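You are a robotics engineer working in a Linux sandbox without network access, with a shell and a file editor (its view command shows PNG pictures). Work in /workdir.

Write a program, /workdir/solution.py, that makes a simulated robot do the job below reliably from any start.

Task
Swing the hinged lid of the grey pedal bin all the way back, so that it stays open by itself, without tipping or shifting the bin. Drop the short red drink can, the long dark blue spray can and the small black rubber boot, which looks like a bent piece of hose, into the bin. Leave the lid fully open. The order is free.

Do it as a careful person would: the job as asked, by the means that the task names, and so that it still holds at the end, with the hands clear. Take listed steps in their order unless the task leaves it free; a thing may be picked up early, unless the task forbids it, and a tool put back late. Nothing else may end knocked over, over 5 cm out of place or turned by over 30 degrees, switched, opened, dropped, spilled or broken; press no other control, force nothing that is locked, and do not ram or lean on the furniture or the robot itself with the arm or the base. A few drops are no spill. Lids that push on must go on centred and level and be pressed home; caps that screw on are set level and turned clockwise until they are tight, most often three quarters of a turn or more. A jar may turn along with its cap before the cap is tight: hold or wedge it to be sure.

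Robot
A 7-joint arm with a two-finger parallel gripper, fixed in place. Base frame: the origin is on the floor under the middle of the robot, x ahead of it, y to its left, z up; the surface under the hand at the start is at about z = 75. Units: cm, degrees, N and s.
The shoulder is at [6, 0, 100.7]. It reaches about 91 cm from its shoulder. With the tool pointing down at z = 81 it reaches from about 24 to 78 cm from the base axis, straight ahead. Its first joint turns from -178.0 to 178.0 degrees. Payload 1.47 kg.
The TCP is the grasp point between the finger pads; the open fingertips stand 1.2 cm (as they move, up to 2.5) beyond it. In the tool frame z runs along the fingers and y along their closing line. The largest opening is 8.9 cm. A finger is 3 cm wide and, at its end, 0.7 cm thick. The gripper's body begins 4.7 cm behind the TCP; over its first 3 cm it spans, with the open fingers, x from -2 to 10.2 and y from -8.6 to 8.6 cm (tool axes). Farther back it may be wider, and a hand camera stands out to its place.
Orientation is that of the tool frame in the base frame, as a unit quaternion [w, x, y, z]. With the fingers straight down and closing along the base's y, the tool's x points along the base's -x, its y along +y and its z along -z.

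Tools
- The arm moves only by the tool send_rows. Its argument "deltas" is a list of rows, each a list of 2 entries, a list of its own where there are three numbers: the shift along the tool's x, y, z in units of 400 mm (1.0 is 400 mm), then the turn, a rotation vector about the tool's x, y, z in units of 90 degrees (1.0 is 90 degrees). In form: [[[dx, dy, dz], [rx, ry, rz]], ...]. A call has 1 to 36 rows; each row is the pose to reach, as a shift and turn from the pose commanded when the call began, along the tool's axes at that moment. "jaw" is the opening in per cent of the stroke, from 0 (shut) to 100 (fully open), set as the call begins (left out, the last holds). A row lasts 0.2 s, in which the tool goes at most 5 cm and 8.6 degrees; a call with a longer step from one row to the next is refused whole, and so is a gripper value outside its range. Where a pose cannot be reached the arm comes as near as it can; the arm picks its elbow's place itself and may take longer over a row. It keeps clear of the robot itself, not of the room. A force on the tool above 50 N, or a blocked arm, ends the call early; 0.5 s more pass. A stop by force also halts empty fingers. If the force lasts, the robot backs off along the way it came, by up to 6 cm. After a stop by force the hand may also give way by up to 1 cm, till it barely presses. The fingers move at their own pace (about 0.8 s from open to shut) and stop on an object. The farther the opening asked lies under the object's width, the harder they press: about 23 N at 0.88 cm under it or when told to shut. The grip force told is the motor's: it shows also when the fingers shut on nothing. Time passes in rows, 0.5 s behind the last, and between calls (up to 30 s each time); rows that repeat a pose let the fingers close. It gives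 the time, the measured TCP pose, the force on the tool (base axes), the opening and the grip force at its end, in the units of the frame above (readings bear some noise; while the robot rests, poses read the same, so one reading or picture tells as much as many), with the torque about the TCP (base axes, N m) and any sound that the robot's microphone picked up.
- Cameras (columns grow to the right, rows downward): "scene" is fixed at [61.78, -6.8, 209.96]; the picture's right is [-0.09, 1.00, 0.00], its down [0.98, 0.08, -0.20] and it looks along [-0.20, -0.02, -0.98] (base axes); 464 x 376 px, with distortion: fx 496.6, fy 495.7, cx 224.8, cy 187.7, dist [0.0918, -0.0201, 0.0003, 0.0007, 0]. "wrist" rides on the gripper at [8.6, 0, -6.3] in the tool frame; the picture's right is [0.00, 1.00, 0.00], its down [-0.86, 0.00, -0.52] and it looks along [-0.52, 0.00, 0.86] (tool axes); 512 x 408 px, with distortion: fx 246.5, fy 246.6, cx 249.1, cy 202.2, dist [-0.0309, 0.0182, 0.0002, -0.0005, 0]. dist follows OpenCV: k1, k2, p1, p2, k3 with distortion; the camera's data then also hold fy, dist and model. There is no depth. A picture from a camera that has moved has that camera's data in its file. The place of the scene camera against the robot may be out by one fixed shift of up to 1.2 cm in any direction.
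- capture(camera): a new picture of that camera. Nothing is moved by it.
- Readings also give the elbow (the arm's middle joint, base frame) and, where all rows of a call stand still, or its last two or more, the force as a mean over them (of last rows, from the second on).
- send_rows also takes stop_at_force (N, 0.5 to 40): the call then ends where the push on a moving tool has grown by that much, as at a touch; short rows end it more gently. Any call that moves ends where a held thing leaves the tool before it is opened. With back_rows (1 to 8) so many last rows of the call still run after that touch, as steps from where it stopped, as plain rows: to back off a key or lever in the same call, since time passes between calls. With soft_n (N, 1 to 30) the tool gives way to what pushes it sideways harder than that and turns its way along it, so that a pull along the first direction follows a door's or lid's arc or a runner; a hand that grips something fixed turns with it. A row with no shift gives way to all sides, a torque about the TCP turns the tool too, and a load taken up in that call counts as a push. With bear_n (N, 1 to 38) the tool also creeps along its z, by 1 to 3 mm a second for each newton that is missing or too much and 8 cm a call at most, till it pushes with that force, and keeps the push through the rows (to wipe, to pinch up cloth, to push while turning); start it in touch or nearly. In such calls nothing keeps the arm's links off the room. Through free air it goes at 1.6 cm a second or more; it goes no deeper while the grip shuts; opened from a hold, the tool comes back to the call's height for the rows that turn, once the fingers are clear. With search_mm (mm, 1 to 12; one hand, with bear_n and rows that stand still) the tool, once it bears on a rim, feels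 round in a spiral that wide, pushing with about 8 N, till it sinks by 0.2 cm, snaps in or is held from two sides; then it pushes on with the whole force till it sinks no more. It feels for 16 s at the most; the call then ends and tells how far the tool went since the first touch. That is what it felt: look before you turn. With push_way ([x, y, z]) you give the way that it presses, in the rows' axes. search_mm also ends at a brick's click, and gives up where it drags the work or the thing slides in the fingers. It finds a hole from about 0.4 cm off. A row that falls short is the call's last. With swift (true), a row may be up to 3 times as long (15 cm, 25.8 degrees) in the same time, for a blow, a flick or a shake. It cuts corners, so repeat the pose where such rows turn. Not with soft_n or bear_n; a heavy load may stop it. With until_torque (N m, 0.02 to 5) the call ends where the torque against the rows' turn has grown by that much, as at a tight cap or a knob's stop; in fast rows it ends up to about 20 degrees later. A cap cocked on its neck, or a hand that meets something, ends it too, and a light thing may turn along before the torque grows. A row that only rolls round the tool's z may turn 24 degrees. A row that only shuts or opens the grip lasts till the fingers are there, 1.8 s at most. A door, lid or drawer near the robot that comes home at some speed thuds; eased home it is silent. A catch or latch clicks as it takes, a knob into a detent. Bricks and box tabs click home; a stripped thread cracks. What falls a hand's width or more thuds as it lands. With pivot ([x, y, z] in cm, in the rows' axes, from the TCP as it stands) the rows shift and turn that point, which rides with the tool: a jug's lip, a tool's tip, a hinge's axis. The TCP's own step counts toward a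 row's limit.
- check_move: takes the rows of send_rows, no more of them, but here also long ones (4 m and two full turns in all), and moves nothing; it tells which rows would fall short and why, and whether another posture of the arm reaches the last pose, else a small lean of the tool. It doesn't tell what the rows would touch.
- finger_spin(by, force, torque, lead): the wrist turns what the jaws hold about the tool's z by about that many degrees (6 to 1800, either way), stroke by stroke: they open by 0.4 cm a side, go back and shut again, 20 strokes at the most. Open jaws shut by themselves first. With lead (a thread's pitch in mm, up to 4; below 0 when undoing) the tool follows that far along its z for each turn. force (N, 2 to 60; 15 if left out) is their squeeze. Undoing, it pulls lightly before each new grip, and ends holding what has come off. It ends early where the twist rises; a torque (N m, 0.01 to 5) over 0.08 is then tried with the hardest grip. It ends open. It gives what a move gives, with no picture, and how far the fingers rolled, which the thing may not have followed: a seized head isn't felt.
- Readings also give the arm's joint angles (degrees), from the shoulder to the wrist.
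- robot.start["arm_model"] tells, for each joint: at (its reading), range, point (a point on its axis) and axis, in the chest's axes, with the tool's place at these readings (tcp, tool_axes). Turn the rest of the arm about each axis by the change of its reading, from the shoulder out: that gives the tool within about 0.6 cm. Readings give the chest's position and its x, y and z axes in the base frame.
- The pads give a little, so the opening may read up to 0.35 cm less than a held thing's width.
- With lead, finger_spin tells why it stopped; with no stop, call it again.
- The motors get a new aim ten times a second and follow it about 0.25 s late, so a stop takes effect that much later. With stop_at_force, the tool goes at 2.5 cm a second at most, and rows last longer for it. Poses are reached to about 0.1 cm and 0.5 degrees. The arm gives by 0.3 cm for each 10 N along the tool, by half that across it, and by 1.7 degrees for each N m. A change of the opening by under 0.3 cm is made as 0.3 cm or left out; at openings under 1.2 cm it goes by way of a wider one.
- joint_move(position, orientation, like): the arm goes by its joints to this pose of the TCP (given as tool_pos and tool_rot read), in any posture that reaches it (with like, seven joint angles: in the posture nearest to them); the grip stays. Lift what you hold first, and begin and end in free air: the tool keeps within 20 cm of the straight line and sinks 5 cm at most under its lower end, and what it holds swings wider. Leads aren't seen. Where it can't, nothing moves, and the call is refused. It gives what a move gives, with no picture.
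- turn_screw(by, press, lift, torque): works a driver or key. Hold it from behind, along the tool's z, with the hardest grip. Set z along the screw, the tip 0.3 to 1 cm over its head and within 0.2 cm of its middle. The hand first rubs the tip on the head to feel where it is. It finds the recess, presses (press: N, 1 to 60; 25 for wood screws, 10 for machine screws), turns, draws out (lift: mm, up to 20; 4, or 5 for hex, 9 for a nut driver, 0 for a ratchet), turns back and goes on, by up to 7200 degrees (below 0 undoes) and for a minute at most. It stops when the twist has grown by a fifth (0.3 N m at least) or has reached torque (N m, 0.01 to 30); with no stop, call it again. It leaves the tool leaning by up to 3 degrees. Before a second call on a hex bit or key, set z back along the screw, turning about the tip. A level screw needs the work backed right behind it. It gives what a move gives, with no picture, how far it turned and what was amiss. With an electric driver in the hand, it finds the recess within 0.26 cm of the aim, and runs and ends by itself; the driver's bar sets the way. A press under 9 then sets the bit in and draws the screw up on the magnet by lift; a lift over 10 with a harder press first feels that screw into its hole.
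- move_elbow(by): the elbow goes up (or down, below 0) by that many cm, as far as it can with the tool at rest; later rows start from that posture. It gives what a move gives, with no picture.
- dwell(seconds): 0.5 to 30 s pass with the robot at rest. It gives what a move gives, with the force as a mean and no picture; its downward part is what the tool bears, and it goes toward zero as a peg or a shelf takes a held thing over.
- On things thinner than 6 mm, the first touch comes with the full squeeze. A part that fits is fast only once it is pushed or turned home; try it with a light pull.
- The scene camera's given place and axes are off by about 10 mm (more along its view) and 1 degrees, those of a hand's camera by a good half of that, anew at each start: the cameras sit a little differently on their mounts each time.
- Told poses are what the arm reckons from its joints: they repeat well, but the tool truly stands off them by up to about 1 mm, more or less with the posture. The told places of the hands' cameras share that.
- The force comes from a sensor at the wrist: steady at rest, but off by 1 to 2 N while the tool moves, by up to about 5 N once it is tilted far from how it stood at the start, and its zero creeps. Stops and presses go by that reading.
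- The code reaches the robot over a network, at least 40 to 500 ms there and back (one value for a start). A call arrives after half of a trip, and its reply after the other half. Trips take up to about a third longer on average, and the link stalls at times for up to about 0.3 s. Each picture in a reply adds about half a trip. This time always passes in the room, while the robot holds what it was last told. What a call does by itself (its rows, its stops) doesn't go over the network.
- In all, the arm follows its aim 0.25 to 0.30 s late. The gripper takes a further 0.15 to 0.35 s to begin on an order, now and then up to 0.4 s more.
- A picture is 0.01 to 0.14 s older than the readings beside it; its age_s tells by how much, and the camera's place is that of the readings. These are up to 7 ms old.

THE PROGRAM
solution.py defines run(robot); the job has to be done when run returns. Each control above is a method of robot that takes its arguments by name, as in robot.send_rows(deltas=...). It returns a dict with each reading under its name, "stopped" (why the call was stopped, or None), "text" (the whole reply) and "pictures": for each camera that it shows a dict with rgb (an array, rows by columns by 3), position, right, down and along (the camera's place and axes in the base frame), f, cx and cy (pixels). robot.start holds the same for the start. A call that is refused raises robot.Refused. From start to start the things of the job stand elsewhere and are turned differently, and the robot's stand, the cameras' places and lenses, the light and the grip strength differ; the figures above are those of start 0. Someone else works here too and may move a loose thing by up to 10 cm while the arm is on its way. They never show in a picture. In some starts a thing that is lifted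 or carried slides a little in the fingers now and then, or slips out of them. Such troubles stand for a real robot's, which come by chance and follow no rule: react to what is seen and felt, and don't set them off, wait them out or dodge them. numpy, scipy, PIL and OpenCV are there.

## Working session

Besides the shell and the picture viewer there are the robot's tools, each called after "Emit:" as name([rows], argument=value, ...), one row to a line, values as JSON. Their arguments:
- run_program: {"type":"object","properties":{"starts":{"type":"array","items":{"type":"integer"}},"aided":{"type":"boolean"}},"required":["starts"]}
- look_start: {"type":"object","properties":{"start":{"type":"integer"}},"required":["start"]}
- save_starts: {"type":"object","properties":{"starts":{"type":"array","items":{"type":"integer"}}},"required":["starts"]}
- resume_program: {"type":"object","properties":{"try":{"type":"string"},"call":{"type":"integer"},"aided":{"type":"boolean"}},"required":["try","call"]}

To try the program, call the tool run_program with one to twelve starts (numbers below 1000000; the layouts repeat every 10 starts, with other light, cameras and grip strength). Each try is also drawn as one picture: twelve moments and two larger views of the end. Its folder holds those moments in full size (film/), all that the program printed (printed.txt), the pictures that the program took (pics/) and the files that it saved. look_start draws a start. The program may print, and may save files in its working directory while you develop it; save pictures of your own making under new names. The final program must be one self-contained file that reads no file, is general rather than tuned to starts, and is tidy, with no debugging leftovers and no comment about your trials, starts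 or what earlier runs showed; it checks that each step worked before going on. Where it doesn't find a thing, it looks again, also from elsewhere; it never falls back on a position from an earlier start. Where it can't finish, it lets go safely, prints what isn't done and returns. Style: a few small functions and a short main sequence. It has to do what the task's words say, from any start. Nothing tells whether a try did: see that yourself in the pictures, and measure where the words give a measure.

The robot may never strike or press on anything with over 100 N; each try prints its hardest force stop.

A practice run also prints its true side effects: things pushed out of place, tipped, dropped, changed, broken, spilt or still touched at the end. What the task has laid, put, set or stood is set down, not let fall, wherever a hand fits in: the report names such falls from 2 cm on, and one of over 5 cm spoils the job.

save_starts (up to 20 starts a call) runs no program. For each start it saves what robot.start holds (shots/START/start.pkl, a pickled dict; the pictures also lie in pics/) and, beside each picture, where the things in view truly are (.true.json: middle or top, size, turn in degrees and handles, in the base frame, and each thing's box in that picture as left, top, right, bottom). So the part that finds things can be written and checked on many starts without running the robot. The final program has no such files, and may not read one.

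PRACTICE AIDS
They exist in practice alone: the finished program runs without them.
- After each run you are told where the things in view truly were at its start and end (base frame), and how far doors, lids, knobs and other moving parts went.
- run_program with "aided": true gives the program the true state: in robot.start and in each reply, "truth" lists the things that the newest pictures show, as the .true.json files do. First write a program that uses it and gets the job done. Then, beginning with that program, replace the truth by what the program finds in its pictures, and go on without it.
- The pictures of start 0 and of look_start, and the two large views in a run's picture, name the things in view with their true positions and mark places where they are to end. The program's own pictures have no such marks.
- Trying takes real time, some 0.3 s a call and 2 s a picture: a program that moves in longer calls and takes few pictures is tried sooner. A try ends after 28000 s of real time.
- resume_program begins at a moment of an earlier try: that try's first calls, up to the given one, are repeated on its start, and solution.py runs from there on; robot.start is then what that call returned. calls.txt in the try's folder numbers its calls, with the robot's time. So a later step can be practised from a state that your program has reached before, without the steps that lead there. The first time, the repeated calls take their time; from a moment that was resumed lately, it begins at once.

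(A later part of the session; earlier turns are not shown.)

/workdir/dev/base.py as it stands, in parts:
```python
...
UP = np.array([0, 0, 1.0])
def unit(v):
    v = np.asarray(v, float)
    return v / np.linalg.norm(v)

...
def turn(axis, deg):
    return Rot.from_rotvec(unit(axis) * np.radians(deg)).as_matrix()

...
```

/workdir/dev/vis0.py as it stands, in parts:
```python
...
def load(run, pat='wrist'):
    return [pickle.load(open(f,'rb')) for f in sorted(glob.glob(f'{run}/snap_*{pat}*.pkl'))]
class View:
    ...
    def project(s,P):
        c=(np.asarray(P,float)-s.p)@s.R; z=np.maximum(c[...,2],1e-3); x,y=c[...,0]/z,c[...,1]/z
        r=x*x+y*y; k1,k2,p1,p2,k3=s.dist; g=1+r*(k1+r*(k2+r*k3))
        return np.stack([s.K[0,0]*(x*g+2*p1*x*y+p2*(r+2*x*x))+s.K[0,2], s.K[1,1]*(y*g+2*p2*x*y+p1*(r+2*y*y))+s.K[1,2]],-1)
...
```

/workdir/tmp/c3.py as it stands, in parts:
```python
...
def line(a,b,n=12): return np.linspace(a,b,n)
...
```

View /workdir/tmp/z.png

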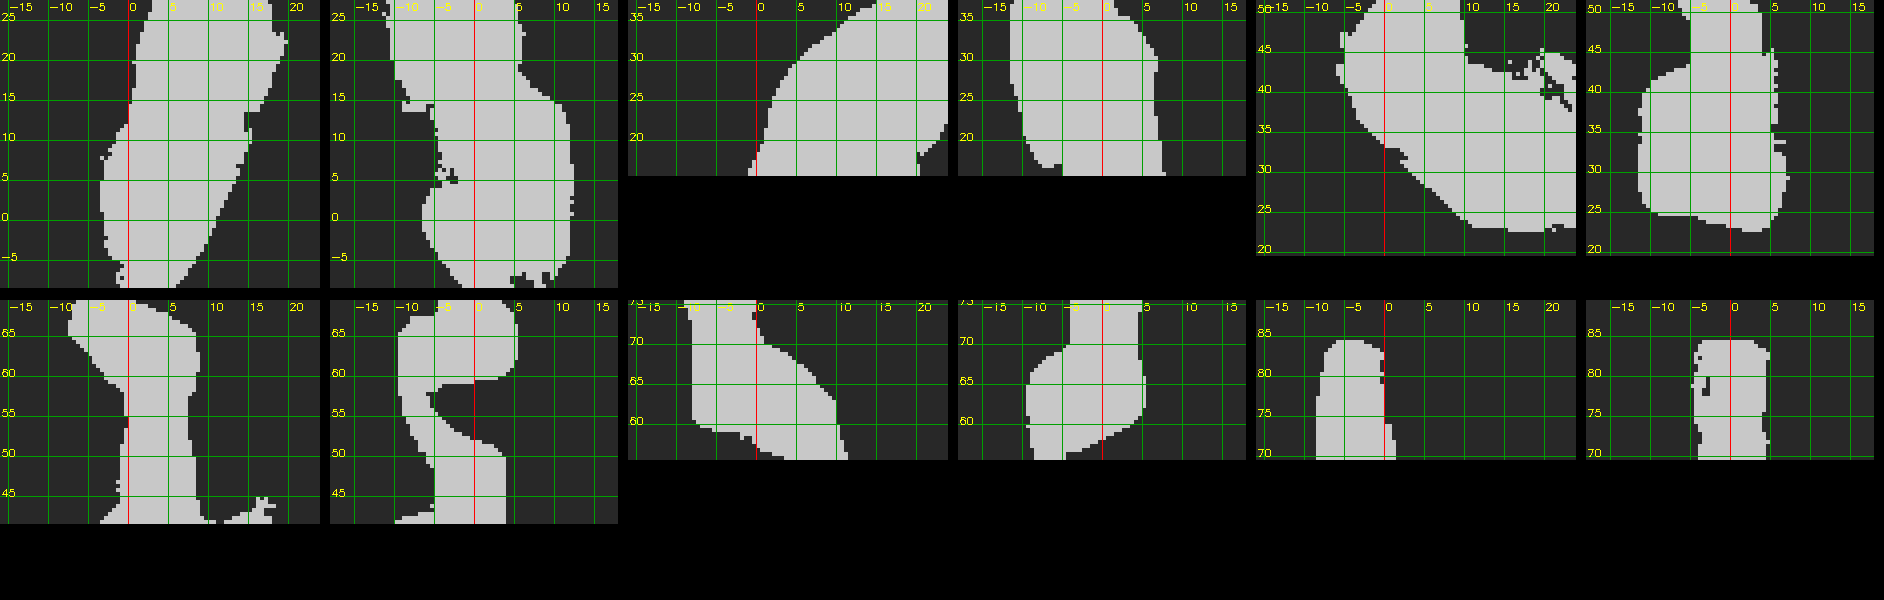

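```bash
cd /workdir && cat > tmp/col.py <<'E'
exec(open('dev/base.py').read()); exec(open('dev/vis0.py').read())
import json
rows={}
def feat(px):
    l=np.log(np.median(px.reshape(-1,3),0)+4.); return np.array([l[0]-l[1],l[1]-l[2],l.mean()])
lay={}
for s in range(100):
    d=pickle.load(open(f'shots/{s}/start.pkl','rb'))
    TT={t['name']:t for t in json.load(open(f'shots/{s}/pics/000_scene.true.json'))['things']}
    L=TT['pedal bin lid']; ax=unit(L['axis']); u=np.cross(ax,UP); C=(np.array(L['pivot'])-12.5*u)*[1,1,0]
    if len(TT)<4 or any('box' not in t for t in TT.values()): print(s,'missing',TT.keys())
    for cam in ('scene','wrist'):
        v=View(d['pictures'][cam]); im=v.rgb
        T={t['name']:t for t in json.load(open(f'shots/{s}/pics/000_{cam}.true.json'))['things'] if 'box' in t}
        def at(P,h=3):
            x,y=v.project(P).round().astype(int)
            return feat(im[y-h:y+h+1,x-h:x+h+1]) if h<x<im.shape[1]-h and h<y<im.shape[0]-h and (cam=='scene' or y<230) else None
        ref=at(C+111*UP,18) if cam=='scene' else at(C-12*u+95*UP,8)
        if ref is None: continue
        o={'ref':ref,'mat':at(C+5*u+32*ax+75*UP,8),'table':at(C-18*u+50*ax+75*UP,2)}
        for n,t in T.items():
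            l,tp,r,b=t['box']
            if n=='pedal bin lid' or l<0 or tp<0 or r>im.shape[1] or b>im.shape[0] or (cam=='wrist' and b>250): continue
            if n=='bent boot':
                px=im[tp:b,l:r].reshape(-1,3); px=px[np.argsort(px.sum(1))[:len(px)//5]]
            else: x,y=(l+r)//2,(tp+b)//2; px=im[y-4:y+5,x-4:x+5]
            o[n]=feat(px)
        for n,f in o.items():
            if f is not None: rows.setdefault((cam,n),[]).append(np.r_[f,f-ref])
for k,r in sorted(rows.items()):
    r=np.array(r); print(k,len(r)); print('   ',np.percentile(r,2,axis=0),'\n   ',np.median(r,0),'\n   ',np.percentile(r,98,axis=0))
E
python3 tmp/col.py
cat > tmp/mont2.py <<'E'
import pickle, numpy as np, cv2
ims=[]
for i in range(20,100):
    d=pickle.load(open(f'shots/{i}/start.pkl','rb'))
    im=cv2.resize(np.array(d['pictures']['scene']['rgb'])[:,:,::-1].copy(),(192,156),interpolation=cv2.INTER_AREA); cv2.putText(im,str(i),(3,14),0,0.5,(0,255,255),1); ims.append(im)
cv2.imwrite('tmp/s.png',np.vstack([np.hstack(ims[i:i+10]) for i in range(0,80,10)]))
E
python3 tmp/mont2.py
```

```text
('scene', 'bent boot') 100
    [ 0.1   0.15  3.61  0.09  0.17 -1.34] 
    [ 0.19  0.26  3.91  0.16  0.23 -1.15] 
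    [ 0.28  0.37  4.15  0.2   0.3  -1.03]
('scene', 'drink can') 100
    [ 0.66  0.1   4.6   0.64  0.13 -0.42] 
    [ 0.78  0.19  4.8   0.74  0.16 -0.27] 
    [ 0.87  0.27  5.01  0.83  0.2  -0.11]
('scene', 'mat') 100
    [ 0.11  0.18  4.32  0.07  0.1  -0.66] 
    [ 0.31  0.4   4.69  0.28  0.38 -0.36] 
    [ 0.39  0.49  4.96  0.3   0.4  -0.23]
('scene', 'ref') 100
    [-0.03 -0.04  4.84  0.    0.    0.  ] 
    [0.03 0.03 5.07 0.   0.   0.  ] 
    [0.11 0.1  5.3  0.   0.   0.  ]
('scene', 'spray can') 100
    [-0.09 -0.21  4.3  -0.07 -0.2  -0.71] 
    [-0.01 -0.13  4.56 -0.04 -0.15 -0.51] 
    [ 0.07 -0.04  4.81 -0.02 -0.12 -0.35]
('scene', 'table') 100
    [ 0.04  0.12  4.1   0.06  0.08 -0.91] 
    [ 0.12  0.2   4.9   0.08  0.17 -0.18] 
    [ 0.19  0.27  5.12  0.11  0.19 -0.03]
('wrist', 'bent boot') 71
    [ 0.05  0.14  3.54  0.03  0.09 -1.09] 
    [ 0.18  0.25  3.88  0.1   0.16 -0.81] 
    [ 0.28  0.36  4.11  0.16  0.23 -0.6 ]
('wrist', 'drink can') 70
    [ 0.37  0.09  4.6   0.27  0.03 -0.04] 
    [0.7  0.18 4.94 0.61 0.09 0.26] 
    [0.84 0.27 5.21 0.77 0.14 0.52]
('wrist', 'mat') 80
    [ 0.24  0.29  4.33  0.2   0.25 -0.23] 
    [0.31 0.41 4.74 0.23 0.31 0.07] 
    [0.39 0.49 5.04 0.28 0.35 0.28]
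('wrist', 'ref') 80
    [-0.    0.02  4.44  0.    0.    0.  ] 
    [0.09 0.1  4.67 0.   0.   0.  ] 
    [0.16 0.17 4.98 0.   0.   0.  ]
('wrist', 'spray can') 16
    [-0.11 -0.19  4.29 -0.13 -0.26 -0.21] 
    [-0.02 -0.13  4.6  -0.1  -0.22 -0.03] 
    [ 0.04 -0.09  4.84 -0.07 -0.19  0.19]
('wrist', 'table') 70
    [0.04 0.13 4.65 0.01 0.08 0.07] 
    [0.12 0.2  4.97 0.03 0.1  0.32] 
    [0.18 0.27 5.16 0.06 0.13 0.47]
```

View /workdir/tmp/s.png

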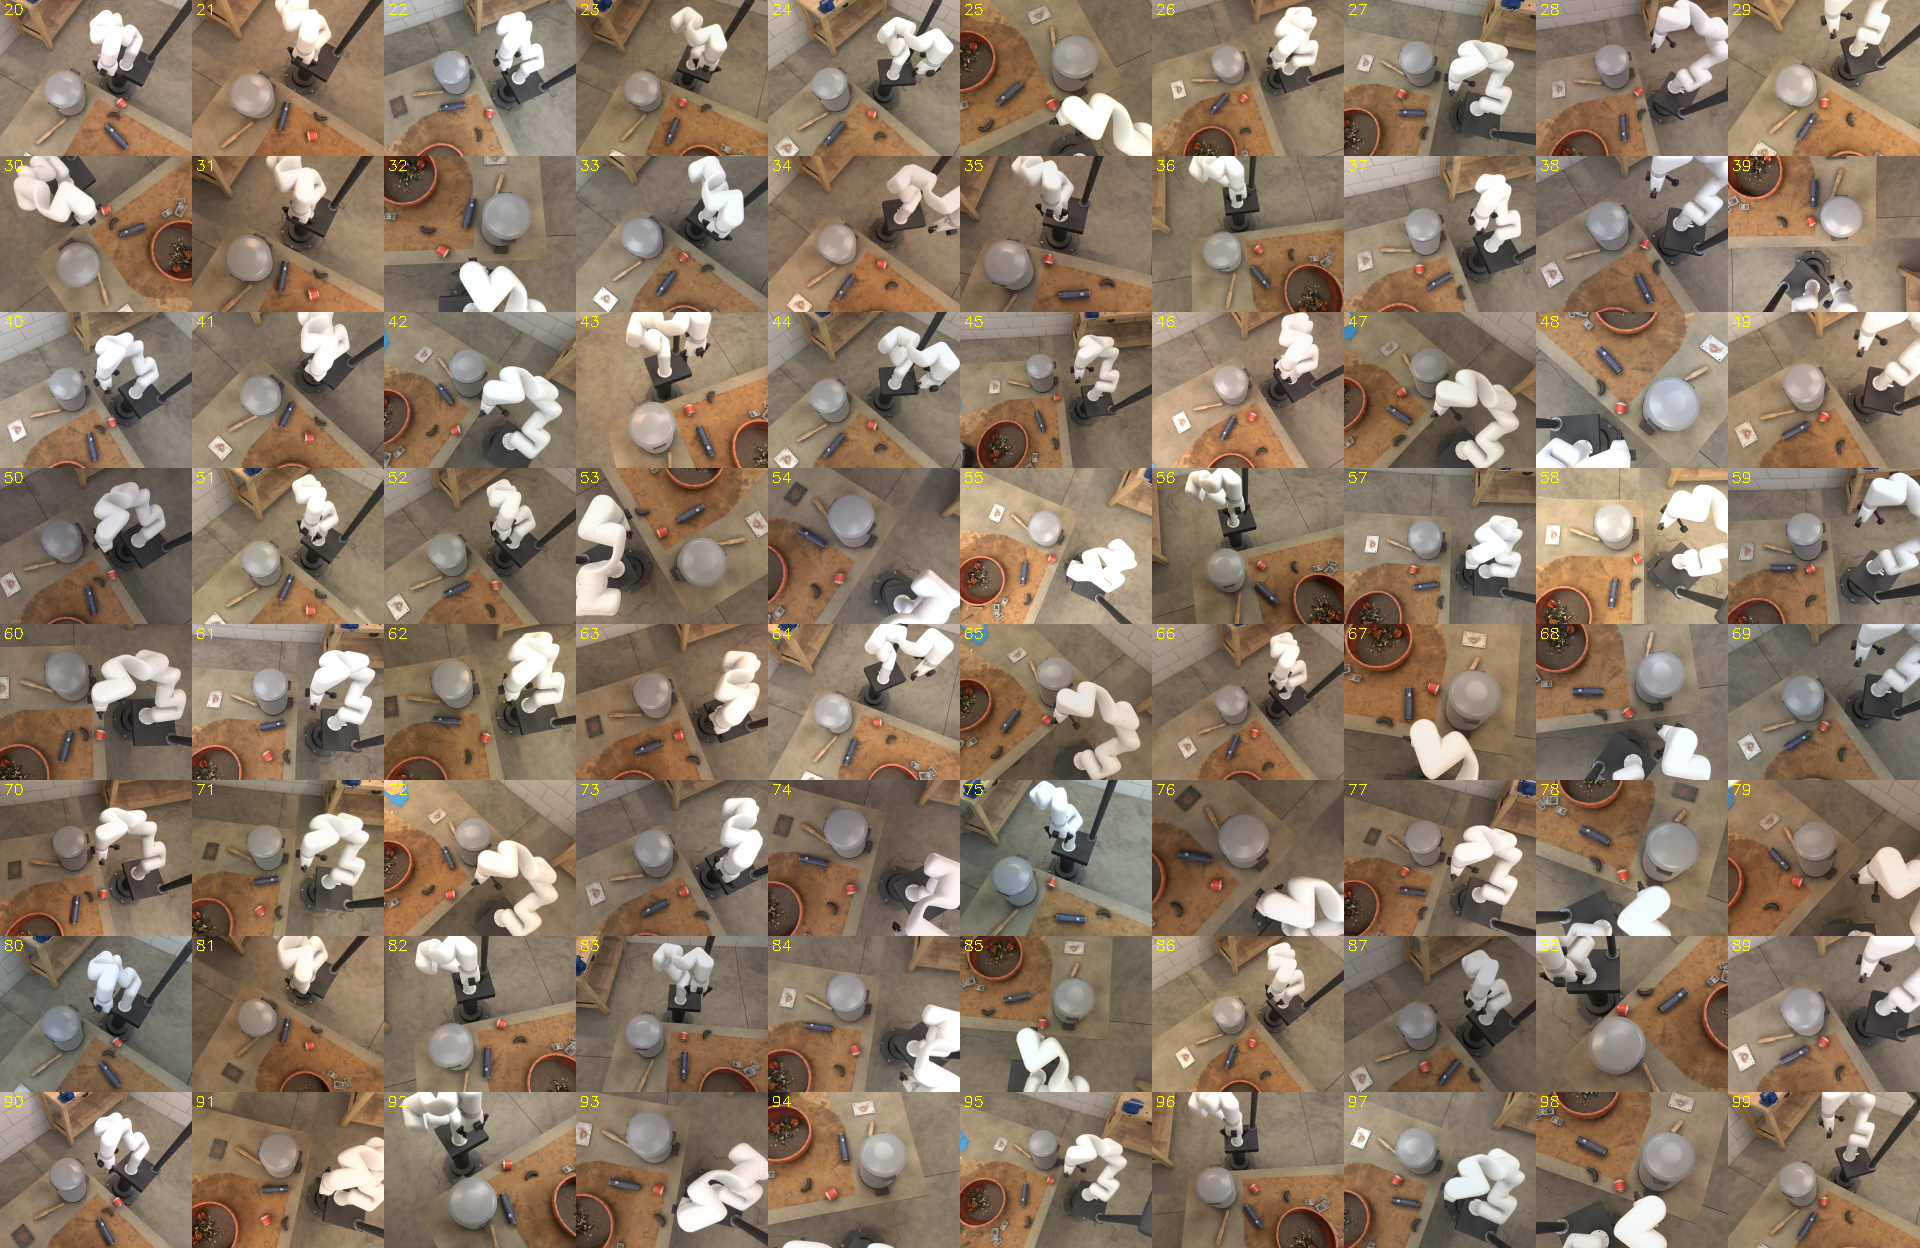

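```bash
cd /workdir && cat > tmp/maps.py <<'E'
exec(open('dev/base.py').read()); exec(open('dev/vis0.py').read())
S=load('runs/003_start0')
def lg(v): return np.log(cv2.GaussianBlur(v.rgb.astype(np.float32),(0,0),1.0)+4)
v=View(S[0]['pic']); x,y=v.project([60,-25,112]).astype(int); ref=np.median(lg(v)[y-30:y+30,x-40:x+40].reshape(-1,3),0); print(ref)
rows=[]
for i in (17,19,21,23):
    v=View(S[i]['pic']); L=lg(v)-ref
    r=L[...,0]-L[...,1]; y=L[...,1]-L[...,2]
    c=lambda m,a,b: cv2.applyColorMap(np.uint8(np.clip((m-a)/(b-a),0,1)*255),cv2.COLORMAP_TURBO)
    rows.append(np.hstack([v.rgb[...,::-1],c(r-0.5*y,-0.1,0.7),c(r+y,-0.4,0.4),c(L.mean(2),-2,0)]))
cv2.imwrite('tmp/z.png',cv2.resize(np.vstack(rows),None,fx=0.85,fy=0.85,interpolation=cv2.INTER_AREA))
E
python3 tmp/maps.py
```

```text
[5.28 5.19 5.13]
```

View /workdir/tmp/z.png

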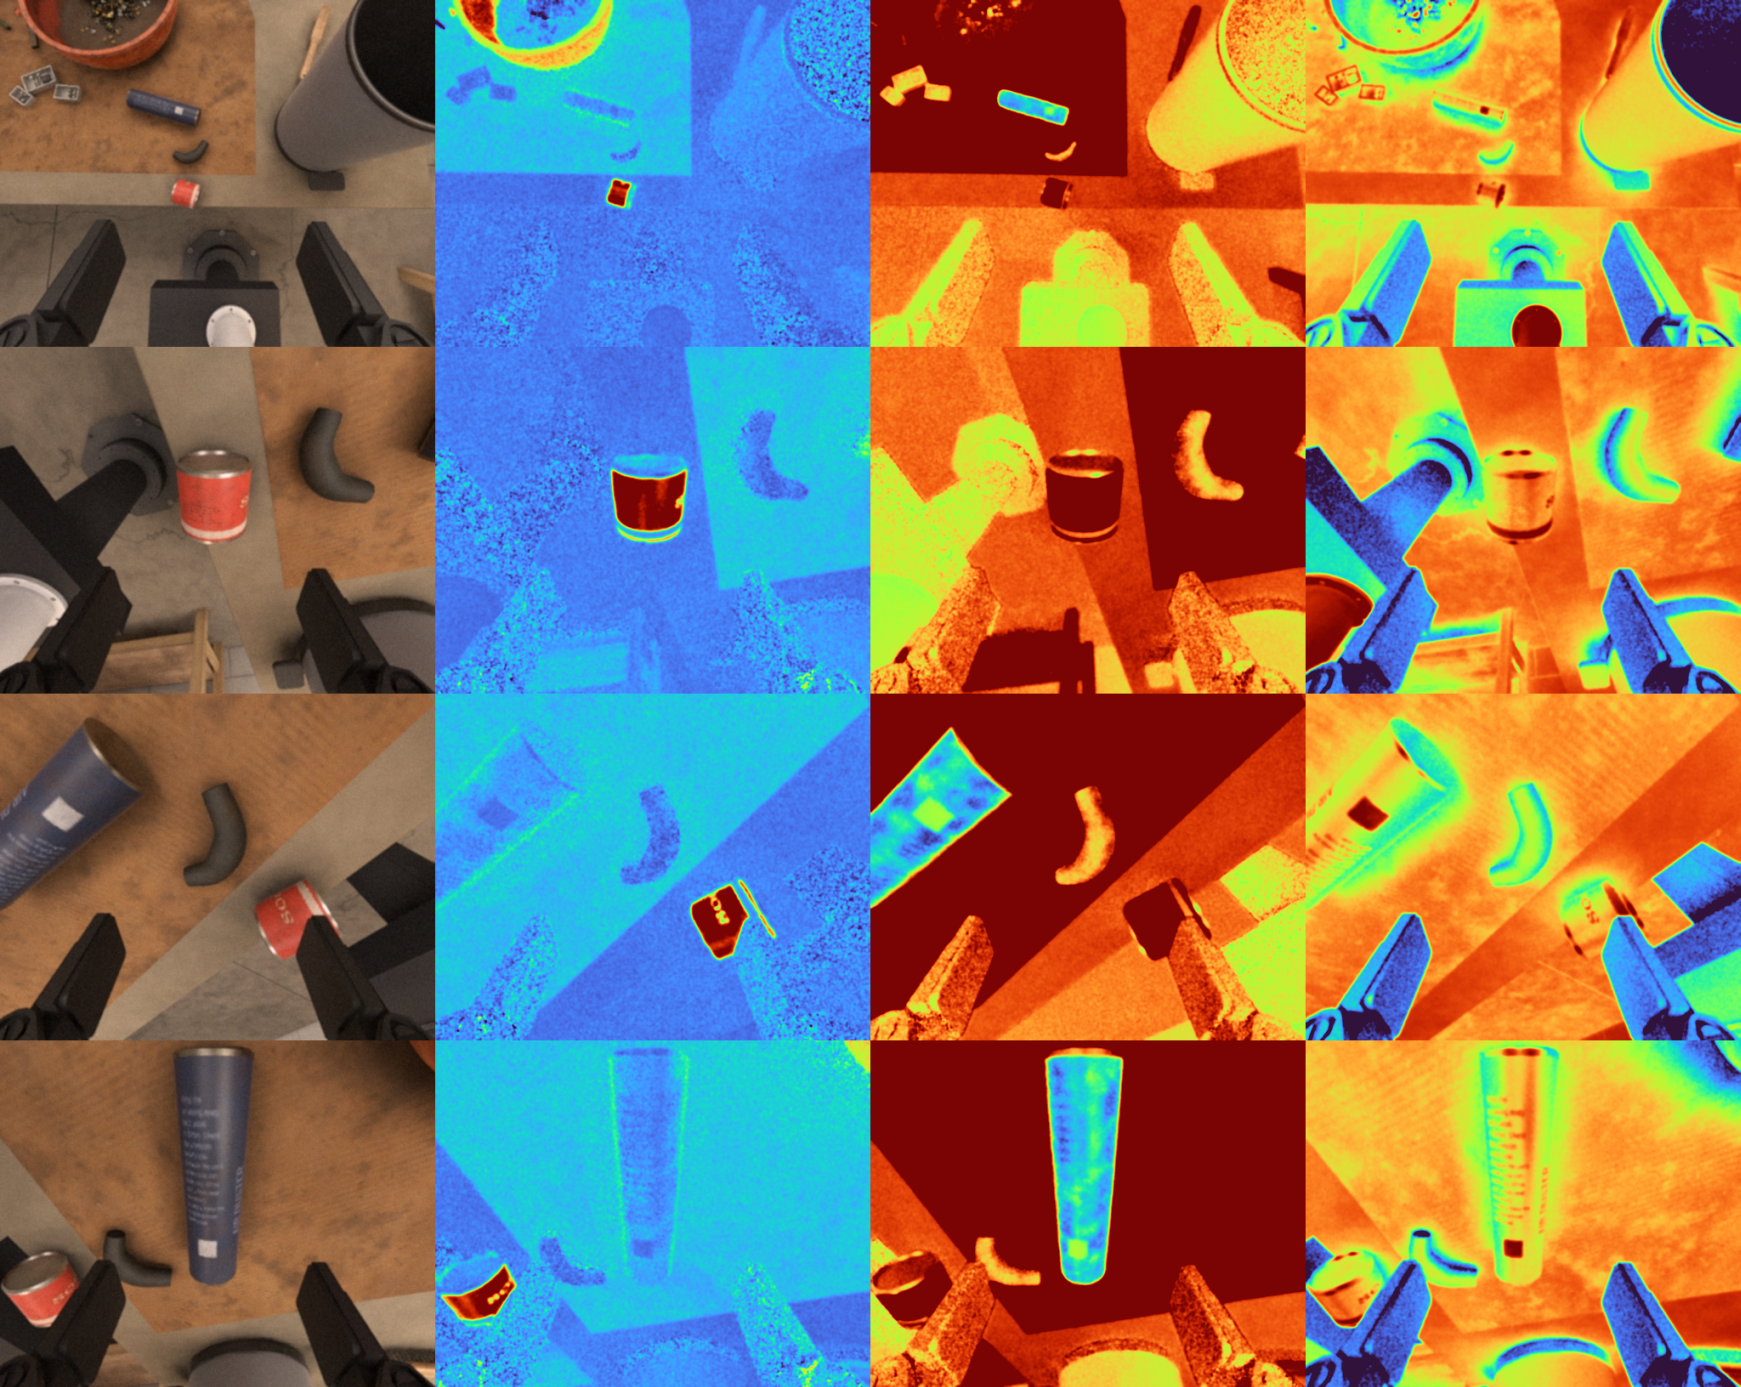

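```bash
cd /workdir && cat > tmp/shape.py <<'E'
exec(open('dev/base.py').read()); exec(open('dev/vis0.py').read())
S=load('runs/003_start0'); m=np.array([0.05,0.02,0.59,-0.48,-0.34,-0.45])
out=[]
for i,c,yaw,z,h in ((21,(53.3,11.2),128,76.5,8),(19,(53.3,11.2),128,76.5,8),(20,(53.3,11.2),128,76.5,8),(19,(41.4,12.1),74,81.4,8),(19,(41.4,12.1),74,78.2,8),(23,(65.7,19.2),73,80.6,12)):
    v=View(S[i]['pic'],m); a=np.linspace(-h,h,600); X,Y=np.meshgrid(a,-a); R=turn(UP,yaw)
    P=np.stack([X,Y,0*X],-1)@R.T+[*c,z]; px=v.project(P).astype(np.float32)
    im=cv2.remap(v.rgb[...,::-1].copy(),px,None,cv2.INTER_CUBIC); im=np.uint8(255*(im/255)**0.7)
    for t in range(-h,h+1,2):
        k=int((t+h)/(2*h)*599); cv2.line(im,(k,0),(k,599),(0,0,255) if t==0 else (0,200,0)); cv2.line(im,(0,k),(599,k),(0,0,255) if t==0 else (0,200,0))
    out.append(im)
cv2.imwrite('tmp/z.png',np.vstack([np.hstack(out[:3]),np.hstack(out[3:])]))
E
python3 tmp/shape.py
```

```text
(no output)
```

View /workdir/tmp/z.png

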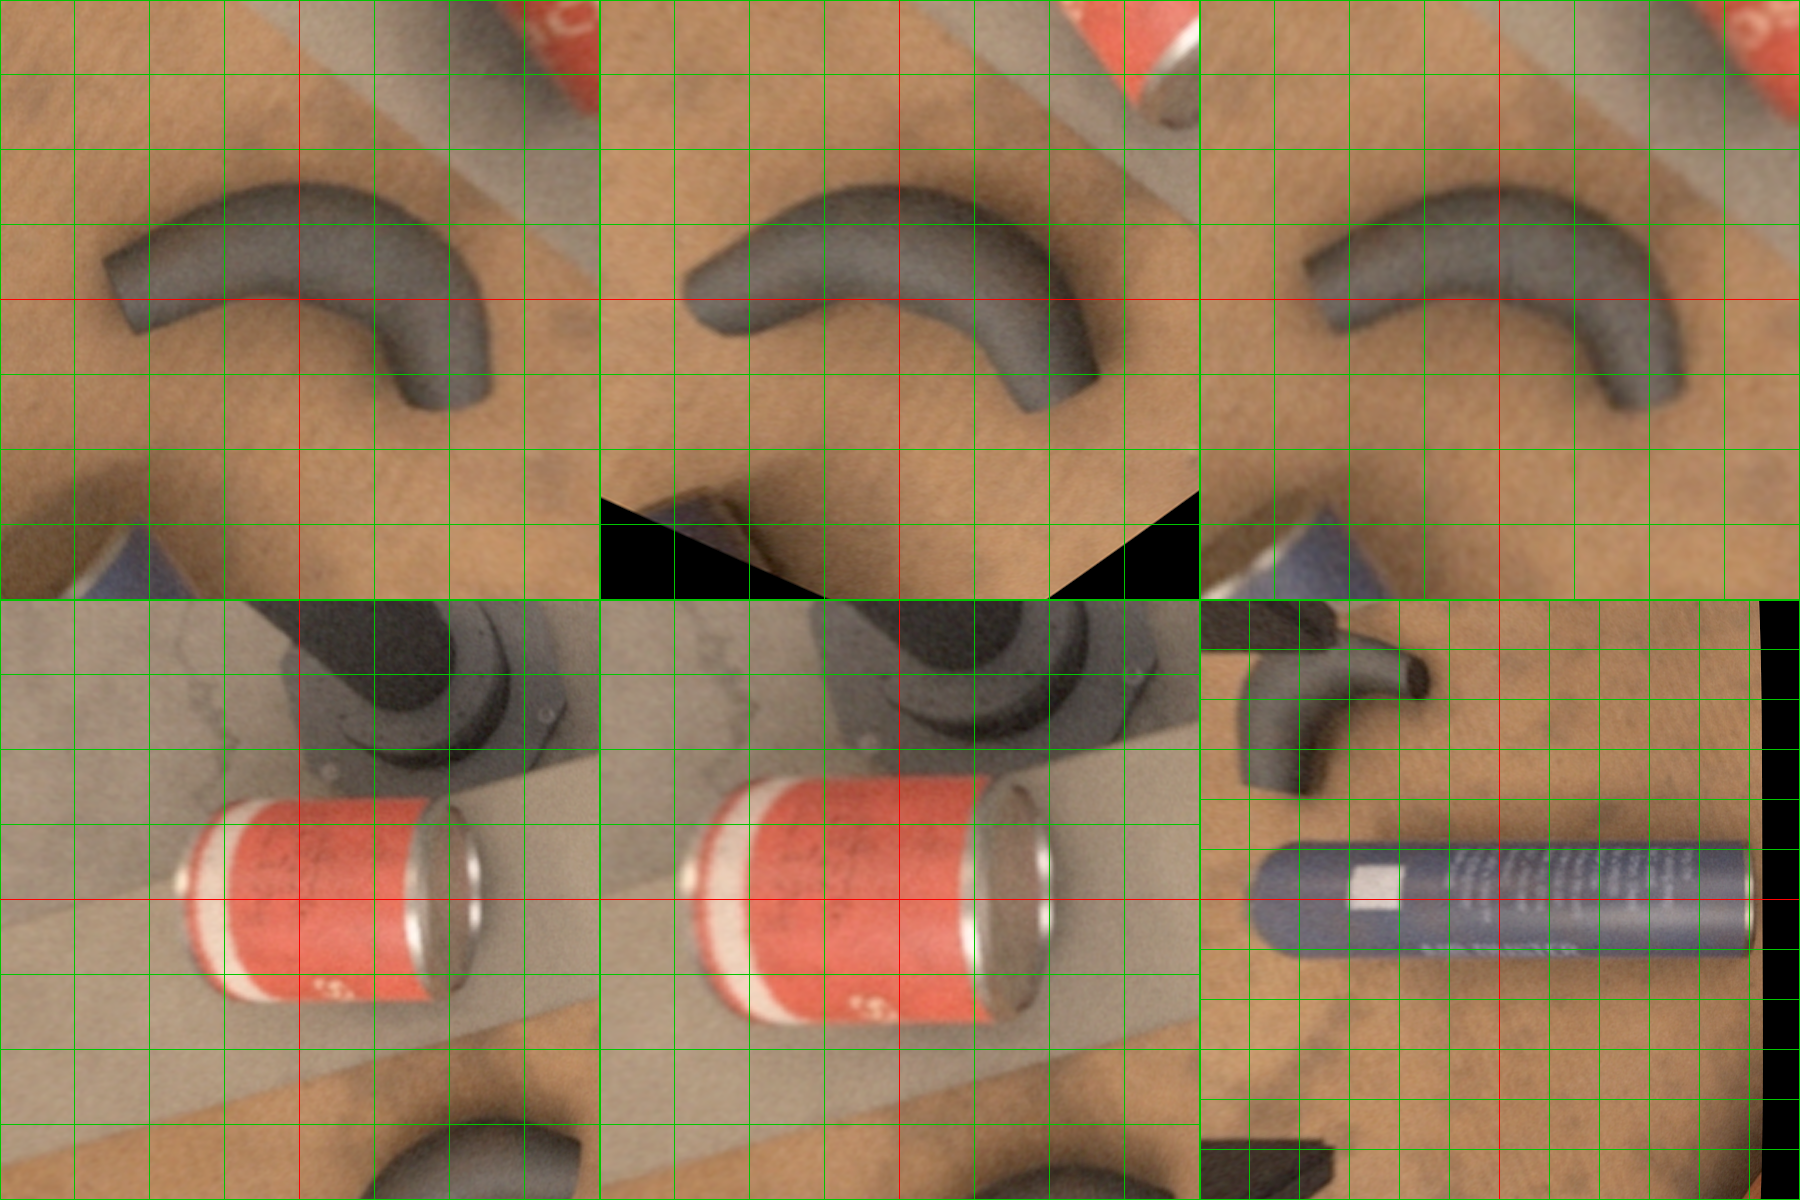

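```bash
cd /workdir && cat > dev/p1_geom.py <<'E'
"""Swing the pedal bin's lid open and drop the drink can, the spray can and the boot into the bin.

Units are cm, degrees and N. Poses are 4 x 4 matrices in the base frame; most helpers take stacks of them.
"""
from collections import namedtuple
from itertools import product

import cv2
import numpy as np
from numpy.linalg import inv, norm
from scipy import ndimage
from scipy.sparse.csgraph import shortest_path
from scipy.spatial.distance import cdist
from scipy.spatial.transform import Rotation

X, Y, Z = np.eye(3)
TABLE = 75.0
REACH = 90.0

# The bin's frame stands on the table under its middle, with x pointing from the lid's tab to the hinge.
RIM, MOUTH, OUTER = 34.7, 11.5, 12.4
HINGE, WIDE_OPEN = (12.5, 0, 34.9), 94.0

# A thing is a tube round a spine, with its origin where it is best gripped. `opening` is the jaw that takes it.
Thing = namedtuple('Thing', 'name colour spine radius opening')
SPRAY = Thing('spray can', 'blue', np.array([[-10, 0, 0], [10, 0, 0]]), 2.8, 100)
DRINK = Thing('drink can', 'red', np.array([[-2.4, 0, 0], [2.4, 0, 0]]), 3.25, 100)
UPRIGHT = DRINK._replace(spine=DRINK.spine[:, ::-1])
BOOT = Thing('boot', 'black', np.array([[-4.6, -3, 0], [-2.6, -.8, 0], [0, 0, 0], [2.6, -.8, 0], [4.6, -3, 0]]), 1.55, 75)
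THINGS = (DRINK, SPRAY, BOOT)
Find = namedtuple('Find', 'thing pose match')


class Trouble(Exception):
    """A step did not work."""


# ---------------------------------------------------------------- geometry

def shift(x=0, y=0, z=0):
    offset = np.stack(np.broadcast_arrays(x, y, z), -1)
    pose = np.tile(np.eye(4), offset.shape[:-1] + (1, 1))
    pose[..., :3, 3] = offset
    return pose


def turn(axis, angle):
    pose = shift(np.zeros(np.shape(angle)))
    turns = Rotation.from_rotvec(np.outer(angle, axis), degrees=True)
    pose[..., :3, :3] = turns.as_matrix().reshape(pose[..., :3, :3].shape)
    return pose


def stand(x, y, yaw=0, height=0):
    return shift(x, y, TABLE + height) @ turn(Z, yaw)


def aim(pitch):
    """The tool pointing along x, dipped by `pitch`, with its camera on top."""
    return turn(Y, pitch) @ np.array([[0, 0, 1, 0], [0, -1, 0, 0], [1, 0, 0, 0], [0, 0, 0, 1]])


def apply(pose, points):
    return np.asarray(points) @ np.swapaxes(pose[..., :3, :3], -1, -2) + pose[..., None, :3, 3]


def twist(pose):
    """The rotation vector of a pose."""
    return Rotation.from_matrix(pose[..., :3, :3]).as_rotvec(degrees=True)


def arc(radius, height, first=0, last=360, count=48):
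    angles = np.radians(np.linspace(first, last, count, endpoint=False) + (last - first) / count / 2)
    return np.column_stack([radius * np.cos(angles), radius * np.sin(angles), np.full(count, height)])


def grid(*axes):
    return np.stack(np.meshgrid(*axes, indexing='ij'), -1)


def search(score, guess, span, step):
    """Coarse-to-fine grid search for the parameters of the highest score."""
    for _ in range(3):
        trials = grid(*[g + np.arange(-s, s + d / 2, d) for g, s, d in zip(guess, span, step)]).reshape(-1, len(span))
        scores = score(*trials.T)
        guess, span, step = trials[scores.argmax()], np.multiply(step, 2 / 3), np.divide(step, 3)
    return guess, scores.max()


E
cat > dev/p2_vision.py <<'E'
# ---------------------------------------------------------------- seeing

def edge(start, end, outward, count=8):
    """Pairs of points just inside and just outside a straight edge."""
    line = np.linspace(start, end, count)
    return np.array([line - outward, line + outward])


def mirrored(*edges):
    half = np.concatenate(edges, 1)
    return np.concatenate([half, half * [1, -1, 1]], 1)


# Outlines as pairs of points. The first of each pair is darker; for the lid it is less warm in colour.
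FINGER_EDGES = mirrored(edge((1.5, 5.27, -2.4), (1.5, 5.18, 0.9), 0.06 * Y, 12),
                        edge((1.5, 4.65, 1.07), (1.5, 5.1, 1.07), 0.07 * Z, 6),
                        edge((1.2, 4.45, 1), (-1.1, 4.45, 1), 0.1 * Z, 12),
                        edge((-1.26, 4.45, 0.8), (-1.4, 4.45, -2.2), -0.15 * X, 12))
FINGER_BOX = grid([-1.9, 1.9], [4.1, 6.2], [-4, 1.4]).reshape(-1, 3)
LID_EDGES = np.array([arc(OUTER - 0.6, RIM + 1.2), arc(OUTER + 0.6, RIM + 1.2)])
MOUTH_EDGES = np.array([arc(MOUTH - 0.25, RIM), arc(MOUTH + 0.25, RIM)])
PEDAL_EDGES = mirrored(edge((-17.4, 0.3, 3.8), (-17.4, 3.8, 3.8), -0.5 * X, 6),
                       edge((-13.3, 4.7, 3.8), (-16.7, 4.7, 3.8), 0.5 * Y, 6))
BAND_EDGES = mirrored(*[np.array([arc(12.3, z + d, 118, 156, 12), arc(12.3, z - d, 118, 156, 12)])
                        for z, d in ((RIM, -0.25), (RIM - 0.87, 0.25))])
TAB_EDGES = mirrored(edge((-26.8, 0.2, 0.4), (-26.8, 3, 0.4), -0.25 * X), edge((-24.8, 3.7, 0), (-26.3, 3.7, 0), 0.2 * Y, 4),
                     edge((-25, 0.2, -0.1), (-24.7, 3, -0.1), 0.25 * X))


class View:
    """A picture as maps of lightness, redness and warmth, to be read at places in the room."""

    def __init__(self, picture, tool, offset=0, grey=0):
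        self.lens, self.tool = picture, tool
        self.axes = np.column_stack([picture[name] for name in ('right', 'down', 'along')])
        self.eye = picture['position'] + tool[:3, :3] @ (offset + np.zeros(3))
        self.colours = np.log(cv2.GaussianBlur(np.float32(picture['rgb']), (0, 0), 1) + 4.0) - grey
        r, g, b = np.moveaxis(self.colours, -1, 0)
        self.light, self.red, self.warm = (r + g + b) / 3, r - 1.5 * g + 0.5 * b, r - b

    def pixels(self, points):
        local = (points - self.eye) @ self.axes
        x, y = np.moveaxis(np.clip(local[..., :2] / np.maximum(local[..., 2:], 1e-3), -1.6, 1.6), -1, 0)
        lens, rr = self.lens, x * x + y * y
        k1, k2, p1, p2, k3 = lens.get('dist', np.zeros(5))
        gain = 1 + rr * (k1 + rr * (k2 + rr * k3)) + 2 * (p1 * y + p2 * x)
        return np.array([lens['cy'] + lens.get('fy', lens['f']) * (y * gain + p1 * rr),
                         lens['cx'] + lens['f'] * (x * gain + p2 * rr)])

    def read(self, image, points):
        """The map's values at these points; NaN where they are out of sight."""
        return ndimage.map_coordinates(image, self.pixels(points), order=1, cval=np.nan)

    def contrast(self, image, poses, edges, full=0.4):
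        """How clearly an outline shows at each pose, from -1 to 1."""
        inside, outside = (self.read(image, apply(poses, side)) for side in edges)
        return np.nan_to_num(np.tanh((outside - inside) / full)).mean(-1)

    def hide(self, corners):
        """Blank out the convex body with these corners."""
        hull = cv2.convexHull(np.int32(self.pixels(corners)[::-1].T))
        covered = cv2.fillConvexPoly(np.zeros(self.light.shape, np.uint8), hull, 1) > 0
        for image in (self.light, self.red, self.warm):
            image[covered] = np.nan


def camera_offset(views):
    """How far the hand's camera sits from its told place, going by the open fingers in its pictures."""
    def score(x, y, z):
        return sum(view.contrast(view.light, view.tool @ shift(-x, -y, -z), FINGER_EDGES) for view in views)
    return search(score, (0, 0, 0), (1.2, 1.2, 1.2), (0.1, 0.1, 0.1))[0]


def spot_lid(view):
    """The middle of the shut lid, a grey disc on a browner ground, or None."""
    (x, y), score = search(lambda x, y: view.contrast(view.warm, stand(x, y), LID_EDGES, 0.08), (40, 0), (50, 85), (1, 1))
    return (x, y) if score > 0.5 else None


def grey_of(view, x, y):
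    """The colour that the grey lid has in this picture."""
    patch = apply(stand(x, y), np.vstack([arc(radius, RIM + 2) for radius in (3, 5, 7, 9)]))
    return np.nanmedian([view.read(view.colours[..., c], patch) for c in range(3)], axis=1)


def fit_bin(view, guess, span, outlines):
    """The bin's place and yaw near a guess, from the outlines named, and how clearly they show."""
    def score(x, y, yaw):
        return np.mean([view.contrast(view.light, stand(x, y, yaw), edges) for edges in outlines], axis=0)
    return search(score, guess, span, (0.3, 0.3, 3))


def lid_angle(view, bin_pose):
    """How far the lid stands open, going by its dark tab; 0 if it is not seen standing."""
    hinge = bin_pose @ shift(*HINGE)
    (angle,), score = search(lambda a: view.contrast(view.light, hinge @ turn(Y, a), TAB_EDGES), [80], [20], [0.5])
    return angle if score > 0.3 else 0


def table_points(x, y, half, step, height):
    span = np.arange(-half, half + step / 2, step)
    return grid(x + span, y + span, [TABLE + height])[:, :, 0]


def colour_mask(view, colour, points):
    """Which points of a top view have a thing's colour, and which are in sight."""
    light, red, warm = (view.read(image, points) for image in (view.light, view.red, view.warm))
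    seen = np.isfinite(light)
    if colour == 'red':
        return red > 0.33, seen
    if colour == 'blue':
        return warm < -0.04, seen
    size = int(6 / norm(points[1, 0] - points[0, 0])) | 1
    ground = ndimage.grey_closing(np.nan_to_num(light + warm / 2, nan=-9), size)
    return (light + warm / 2 < ground - 0.5) & (warm > 0.1) & (warm < 0.55), seen


def silhouette(thing, poses, eye, points):
    """For each pose of the thing, which of the lines of sight to these points meet its mantle."""
    rays = (points - eye) / norm(points - eye, axis=-1, keepdims=True)
    spine, hits = apply(poses, thing.spine) - eye, False
    for a, b in zip(np.moveaxis(spine[:, :-1], 1, 0), np.moveaxis(spine[:, 1:], 1, 0)):
        length = norm(b[0] - a[0])
        axis, middle = (b - a) / length, (a + b) / 2
        slope, start = axis @ rays.T, np.sum(axis * middle, 1, keepdims=True)
        across, nearest = 1 - slope ** 2, middle @ rays.T - slope * start
        depth = nearest ** 2 - across * (np.sum(middle ** 2, 1, keepdims=True) - start ** 2 - thing.radius ** 2)
        along = slope * (nearest - np.sqrt(np.abs(depth))) / (across + 1e-9) - start
        hits = hits | ((depth > 0) & (np.abs(along) < length / 2 + 0.1))
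    return hits


def fit_thing(view, thing, x, y):
    """The pose near (x, y) in which the thing best covers its colour, and the overlap."""
    size = norm(thing.spine, axis=1).max()
    points = table_points(x, y, size + 5, (size + 5) / 26, thing.radius)
    mask, seen = colour_mask(view, thing.colour, points)
    points, mask = points[seen], mask[seen]

    def score(x, y, yaw):
        hits = silhouette(thing, stand(x, y, yaw, thing.radius), view.eye, points)
        common, area = (hits & mask).sum(1), hits.sum(1)
        return common / np.maximum(area + mask.sum() - common, 1)
    (x, y, yaw), match = search(score, (x, y, 0), (2, 2, 180 if thing is BOOT else 90), (1, 1, 15))
    return Find(thing, stand(x, y, yaw, thing.radius), match)


def locate(view, thing):
    """The best match for a thing within the arm's reach, or None."""
    points = table_points(10, 0, REACH, 0.4, thing.radius)
    mask, _ = colour_mask(view, thing.colour, points)
    labels, count = ndimage.label(ndimage.binary_opening(mask, iterations=1))
    area = np.bincount(labels.ravel())[1:] * 0.4 ** 2
    misfit = np.abs(np.log(area / (2 * thing.radius * norm(np.diff(thing.spine, axis=0), axis=1).sum())))
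    spots = [points[labels == k + 1].mean(0)[:2] for k in np.argsort(misfit)[:12] if misfit[k] < 1.2]
    finds = [fit_thing(view, shape, x, y) for x, y in spots if 22 < np.hypot(x, y) < REACH
             for shape in ((DRINK, UPRIGHT) if thing is DRINK else (thing,))]
    return max((find for find in finds if find.match > 0.0), key=lambda find: find.match, default=None)


E
cat > tmp/t1.py <<'E'
exec(open('dev/p1_geom.py').read()); exec(open('dev/p2_vision.py').read())
import pickle, json, time
np.set_printoptions(precision=2,suppress=True,linewidth=170)
def tool(d):
    T=shift(*d['tool_pos']); T[:3,:3]=Rotation.from_quat(d['tool_rot'],scalar_first=True).as_matrix(); return T
O=[];E=[]
for s in range(100):
    d=pickle.load(open(f'shots/{s}/start.pkl','rb'))
    TT={t['name']:t for t in json.load(open(f'shots/{s}/pics/000_scene.true.json'))['things']}
    t=time.time()
    w=View(d['pictures']['wrist'],tool(d)); o=camera_offset([w]); t1=time.time()-t
    sc=w.contrast(w.light,w.tool@shift(*-o),FINGER_EDGES)
    v=View(d['pictures']['scene'],tool(d))
    P=grid(np.arange(-10,90.),np.arange(-85,85.)).reshape(-1,2); S=v.contrast(v.warm,stand(*P.T),LID_EDGES,0.08)
    p=spot_lid(v); c=np.array(TT['pedal bin lid']['centre'][:2]); far=norm(P-c,axis=1)>8
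    e=np.array(p)-c if p else np.array([99,99])
    O.append(np.r_[o,sc]); E.append(np.r_[e,v.contrast(v.warm,stand(*(p or c)),LID_EDGES,0.08),S[far].max()])
    if norm(e)>4 or sc<0.45 or E[-1][2]-E[-1][3]<0.2: print(s,O[-1],E[-1],round(t1,2))
O=np.array(O);E=np.array(E); print(O.mean(0),O.std(0),O.min(0),O.max(0)); print(E.mean(0),E.std(0),E.min(0),E.max(0))
E
python3 tmp/t1.py
```

```text
16 [-0.23 -0.08  0.2   0.62] [-3.46  2.22  0.93  0.84] 0.37
32 [-0.07  0.6  -0.14  0.63] [-0.79  0.89  0.91  0.74] 0.38
45 [-0.11  0.11 -1.17  0.74] [ 0.1  -1.67  0.84  0.73] 0.38
55 [ 0.1  -0.4  -0.8   0.58] [-0.12  0.    0.93  0.79] 0.26
65 [ 0.48  0.21 -0.58  0.61] [4.21 0.33 0.79 0.54] 0.25
85 [ 0.72 -0.04 -0.08  0.6 ] [20.77 48.    0.88  0.86] 0.38
95 [0.12 0.36 0.69 0.58] [22.1  57.44  0.84  0.82] 0.4
[-0.06  0.06 -0.01  0.71] [0.4  0.33 0.55 0.11] [-1.1  -0.82 -1.29  0.47] [0.94 0.88 1.06 0.94]
[0.44 1.01 0.91 0.49] [3.28 7.53 0.03 0.11] [-3.46 -3.44  0.79  0.32] [22.1  57.44  0.97  0.86]
```

```bash
cd /workdir && ls dev runs && python3 - <<'E'
import re
s=open('dev/p2_vision.py').read()
s=s.replace('''    (x, y), score = search(lambda x, y: view.contrast(view.warm, stand(x, y), LID_EDGES, 0.08), (40, 0), (50, 85), (1, 1))
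    return (x, y) if score > 0.5 else None
''','''    def score(x, y):
        face = view.read(view.warm, apply(stand(x, y), LID_FACE))
        grey = np.mean(face < np.nanmedian(view.warm) - 0.06, axis=-1)
        return grey * view.contrast(view.warm, stand(x, y), LID_EDGES, 0.08)
    middle, best = search(score, (40, 0), (50, 85), (1, 1))
    return middle if best > 0.55 else None
''')
s=s.replace('''    patch = apply(stand(x, y), np.vstack([arc(radius, RIM + 2) for radius in (3, 5, 7, 9)]))
''','''    patch = apply(stand(x, y), LID_FACE)
''')
s=s.replace('''MOUTH_EDGES =''','''LID_FACE = np.vstack([arc(radius, RIM + 2, count=2 * radius) for radius in (3, 6, 9)])
MOUTH_EDGES =''')
s=s.replace("(1.2, 1.2, 1.2), (0.1, 0.1, 0.1)","(1.4, 1.2, 1.8), (0.1, 0.1, 0.15)")
open('dev/p2_vision.py','w').write(s)
E
cat > dev/tlib.py <<'E'
import pickle, json, time, glob, sys
np.set_printoptions(precision=2,suppress=True,linewidth=170)
def tool(d):
    T=shift(*d['tool_pos']); T[:3,:3]=Rotation.from_quat(d['tool_rot'],scalar_first=True).as_matrix(); return T
def truth(s):
    T={t['name']:t for t in json.load(open(f'shots/{s%10}/pics/000_scene.true.json'))['things']}
    L=T['pedal bin lid']; ax=np.array(L['axis'])/norm(L['axis']); u=np.cross(ax,Z); C=np.array(L['pivot'])-12.5*u
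    T['bin']=np.array([C[0],C[1],np.degrees(np.arctan2(u[1],u[0]))]); T['boot']=T['bent boot']
    return T
def yaw_of(P): return np.degrees(np.arctan2(P[1,0],P[0,0]))
E
cat > tmp/t1.py <<'E'
exec(open('dev/p1_geom.py').read()); exec(open('dev/p2_vision.py').read()); exec(open('dev/tlib.py').read())
E=[]
for s in range(100):
    d=pickle.load(open(f'shots/{s}/start.pkl','rb')); c=truth(s)['bin'][:2]
    v=View(d['pictures']['scene'],tool(d))
    P=grid(np.arange(-10,90.),np.arange(-85,85.)).reshape(-1,2)
    S=v.contrast(v.warm,stand(*P.T),LID_EDGES,0.08)*np.mean(v.read(v.warm,apply(stand(*P.T),LID_FACE))<np.nanmedian(v.warm)-0.06,axis=-1)
    far=norm(P-c,axis=1)>8; e=P[S.argmax()]-c
    E.append(np.r_[e,S[~far].max(),S[far].max()])
    if norm(e)>4.5 or E[-1][2]-E[-1][3]<0.25: print(s,E[-1],P[far][S[far].argmax()])
E=np.array(E); print(E.mean(0),E.std(0),E.min(0),E.max(0))
E
python3 tmp/t1.py
```

```text
dev:
base.py
e1.py
e2.py
e3.py
p1_geom.py
p2_vision.py
sheet.py
vis0.py

runs:
002_start0
003_start0
004_start13
004_start4
004_start6
004_start9
37 [-1.    0.    0.79  0.59] [  0. -34.]
[-0.06 -0.04  0.88  0.41] [1.34 1.33 0.05 0.08] [-3.   -3.    0.76  0.25] [4.   2.24 0.95 0.62]
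```

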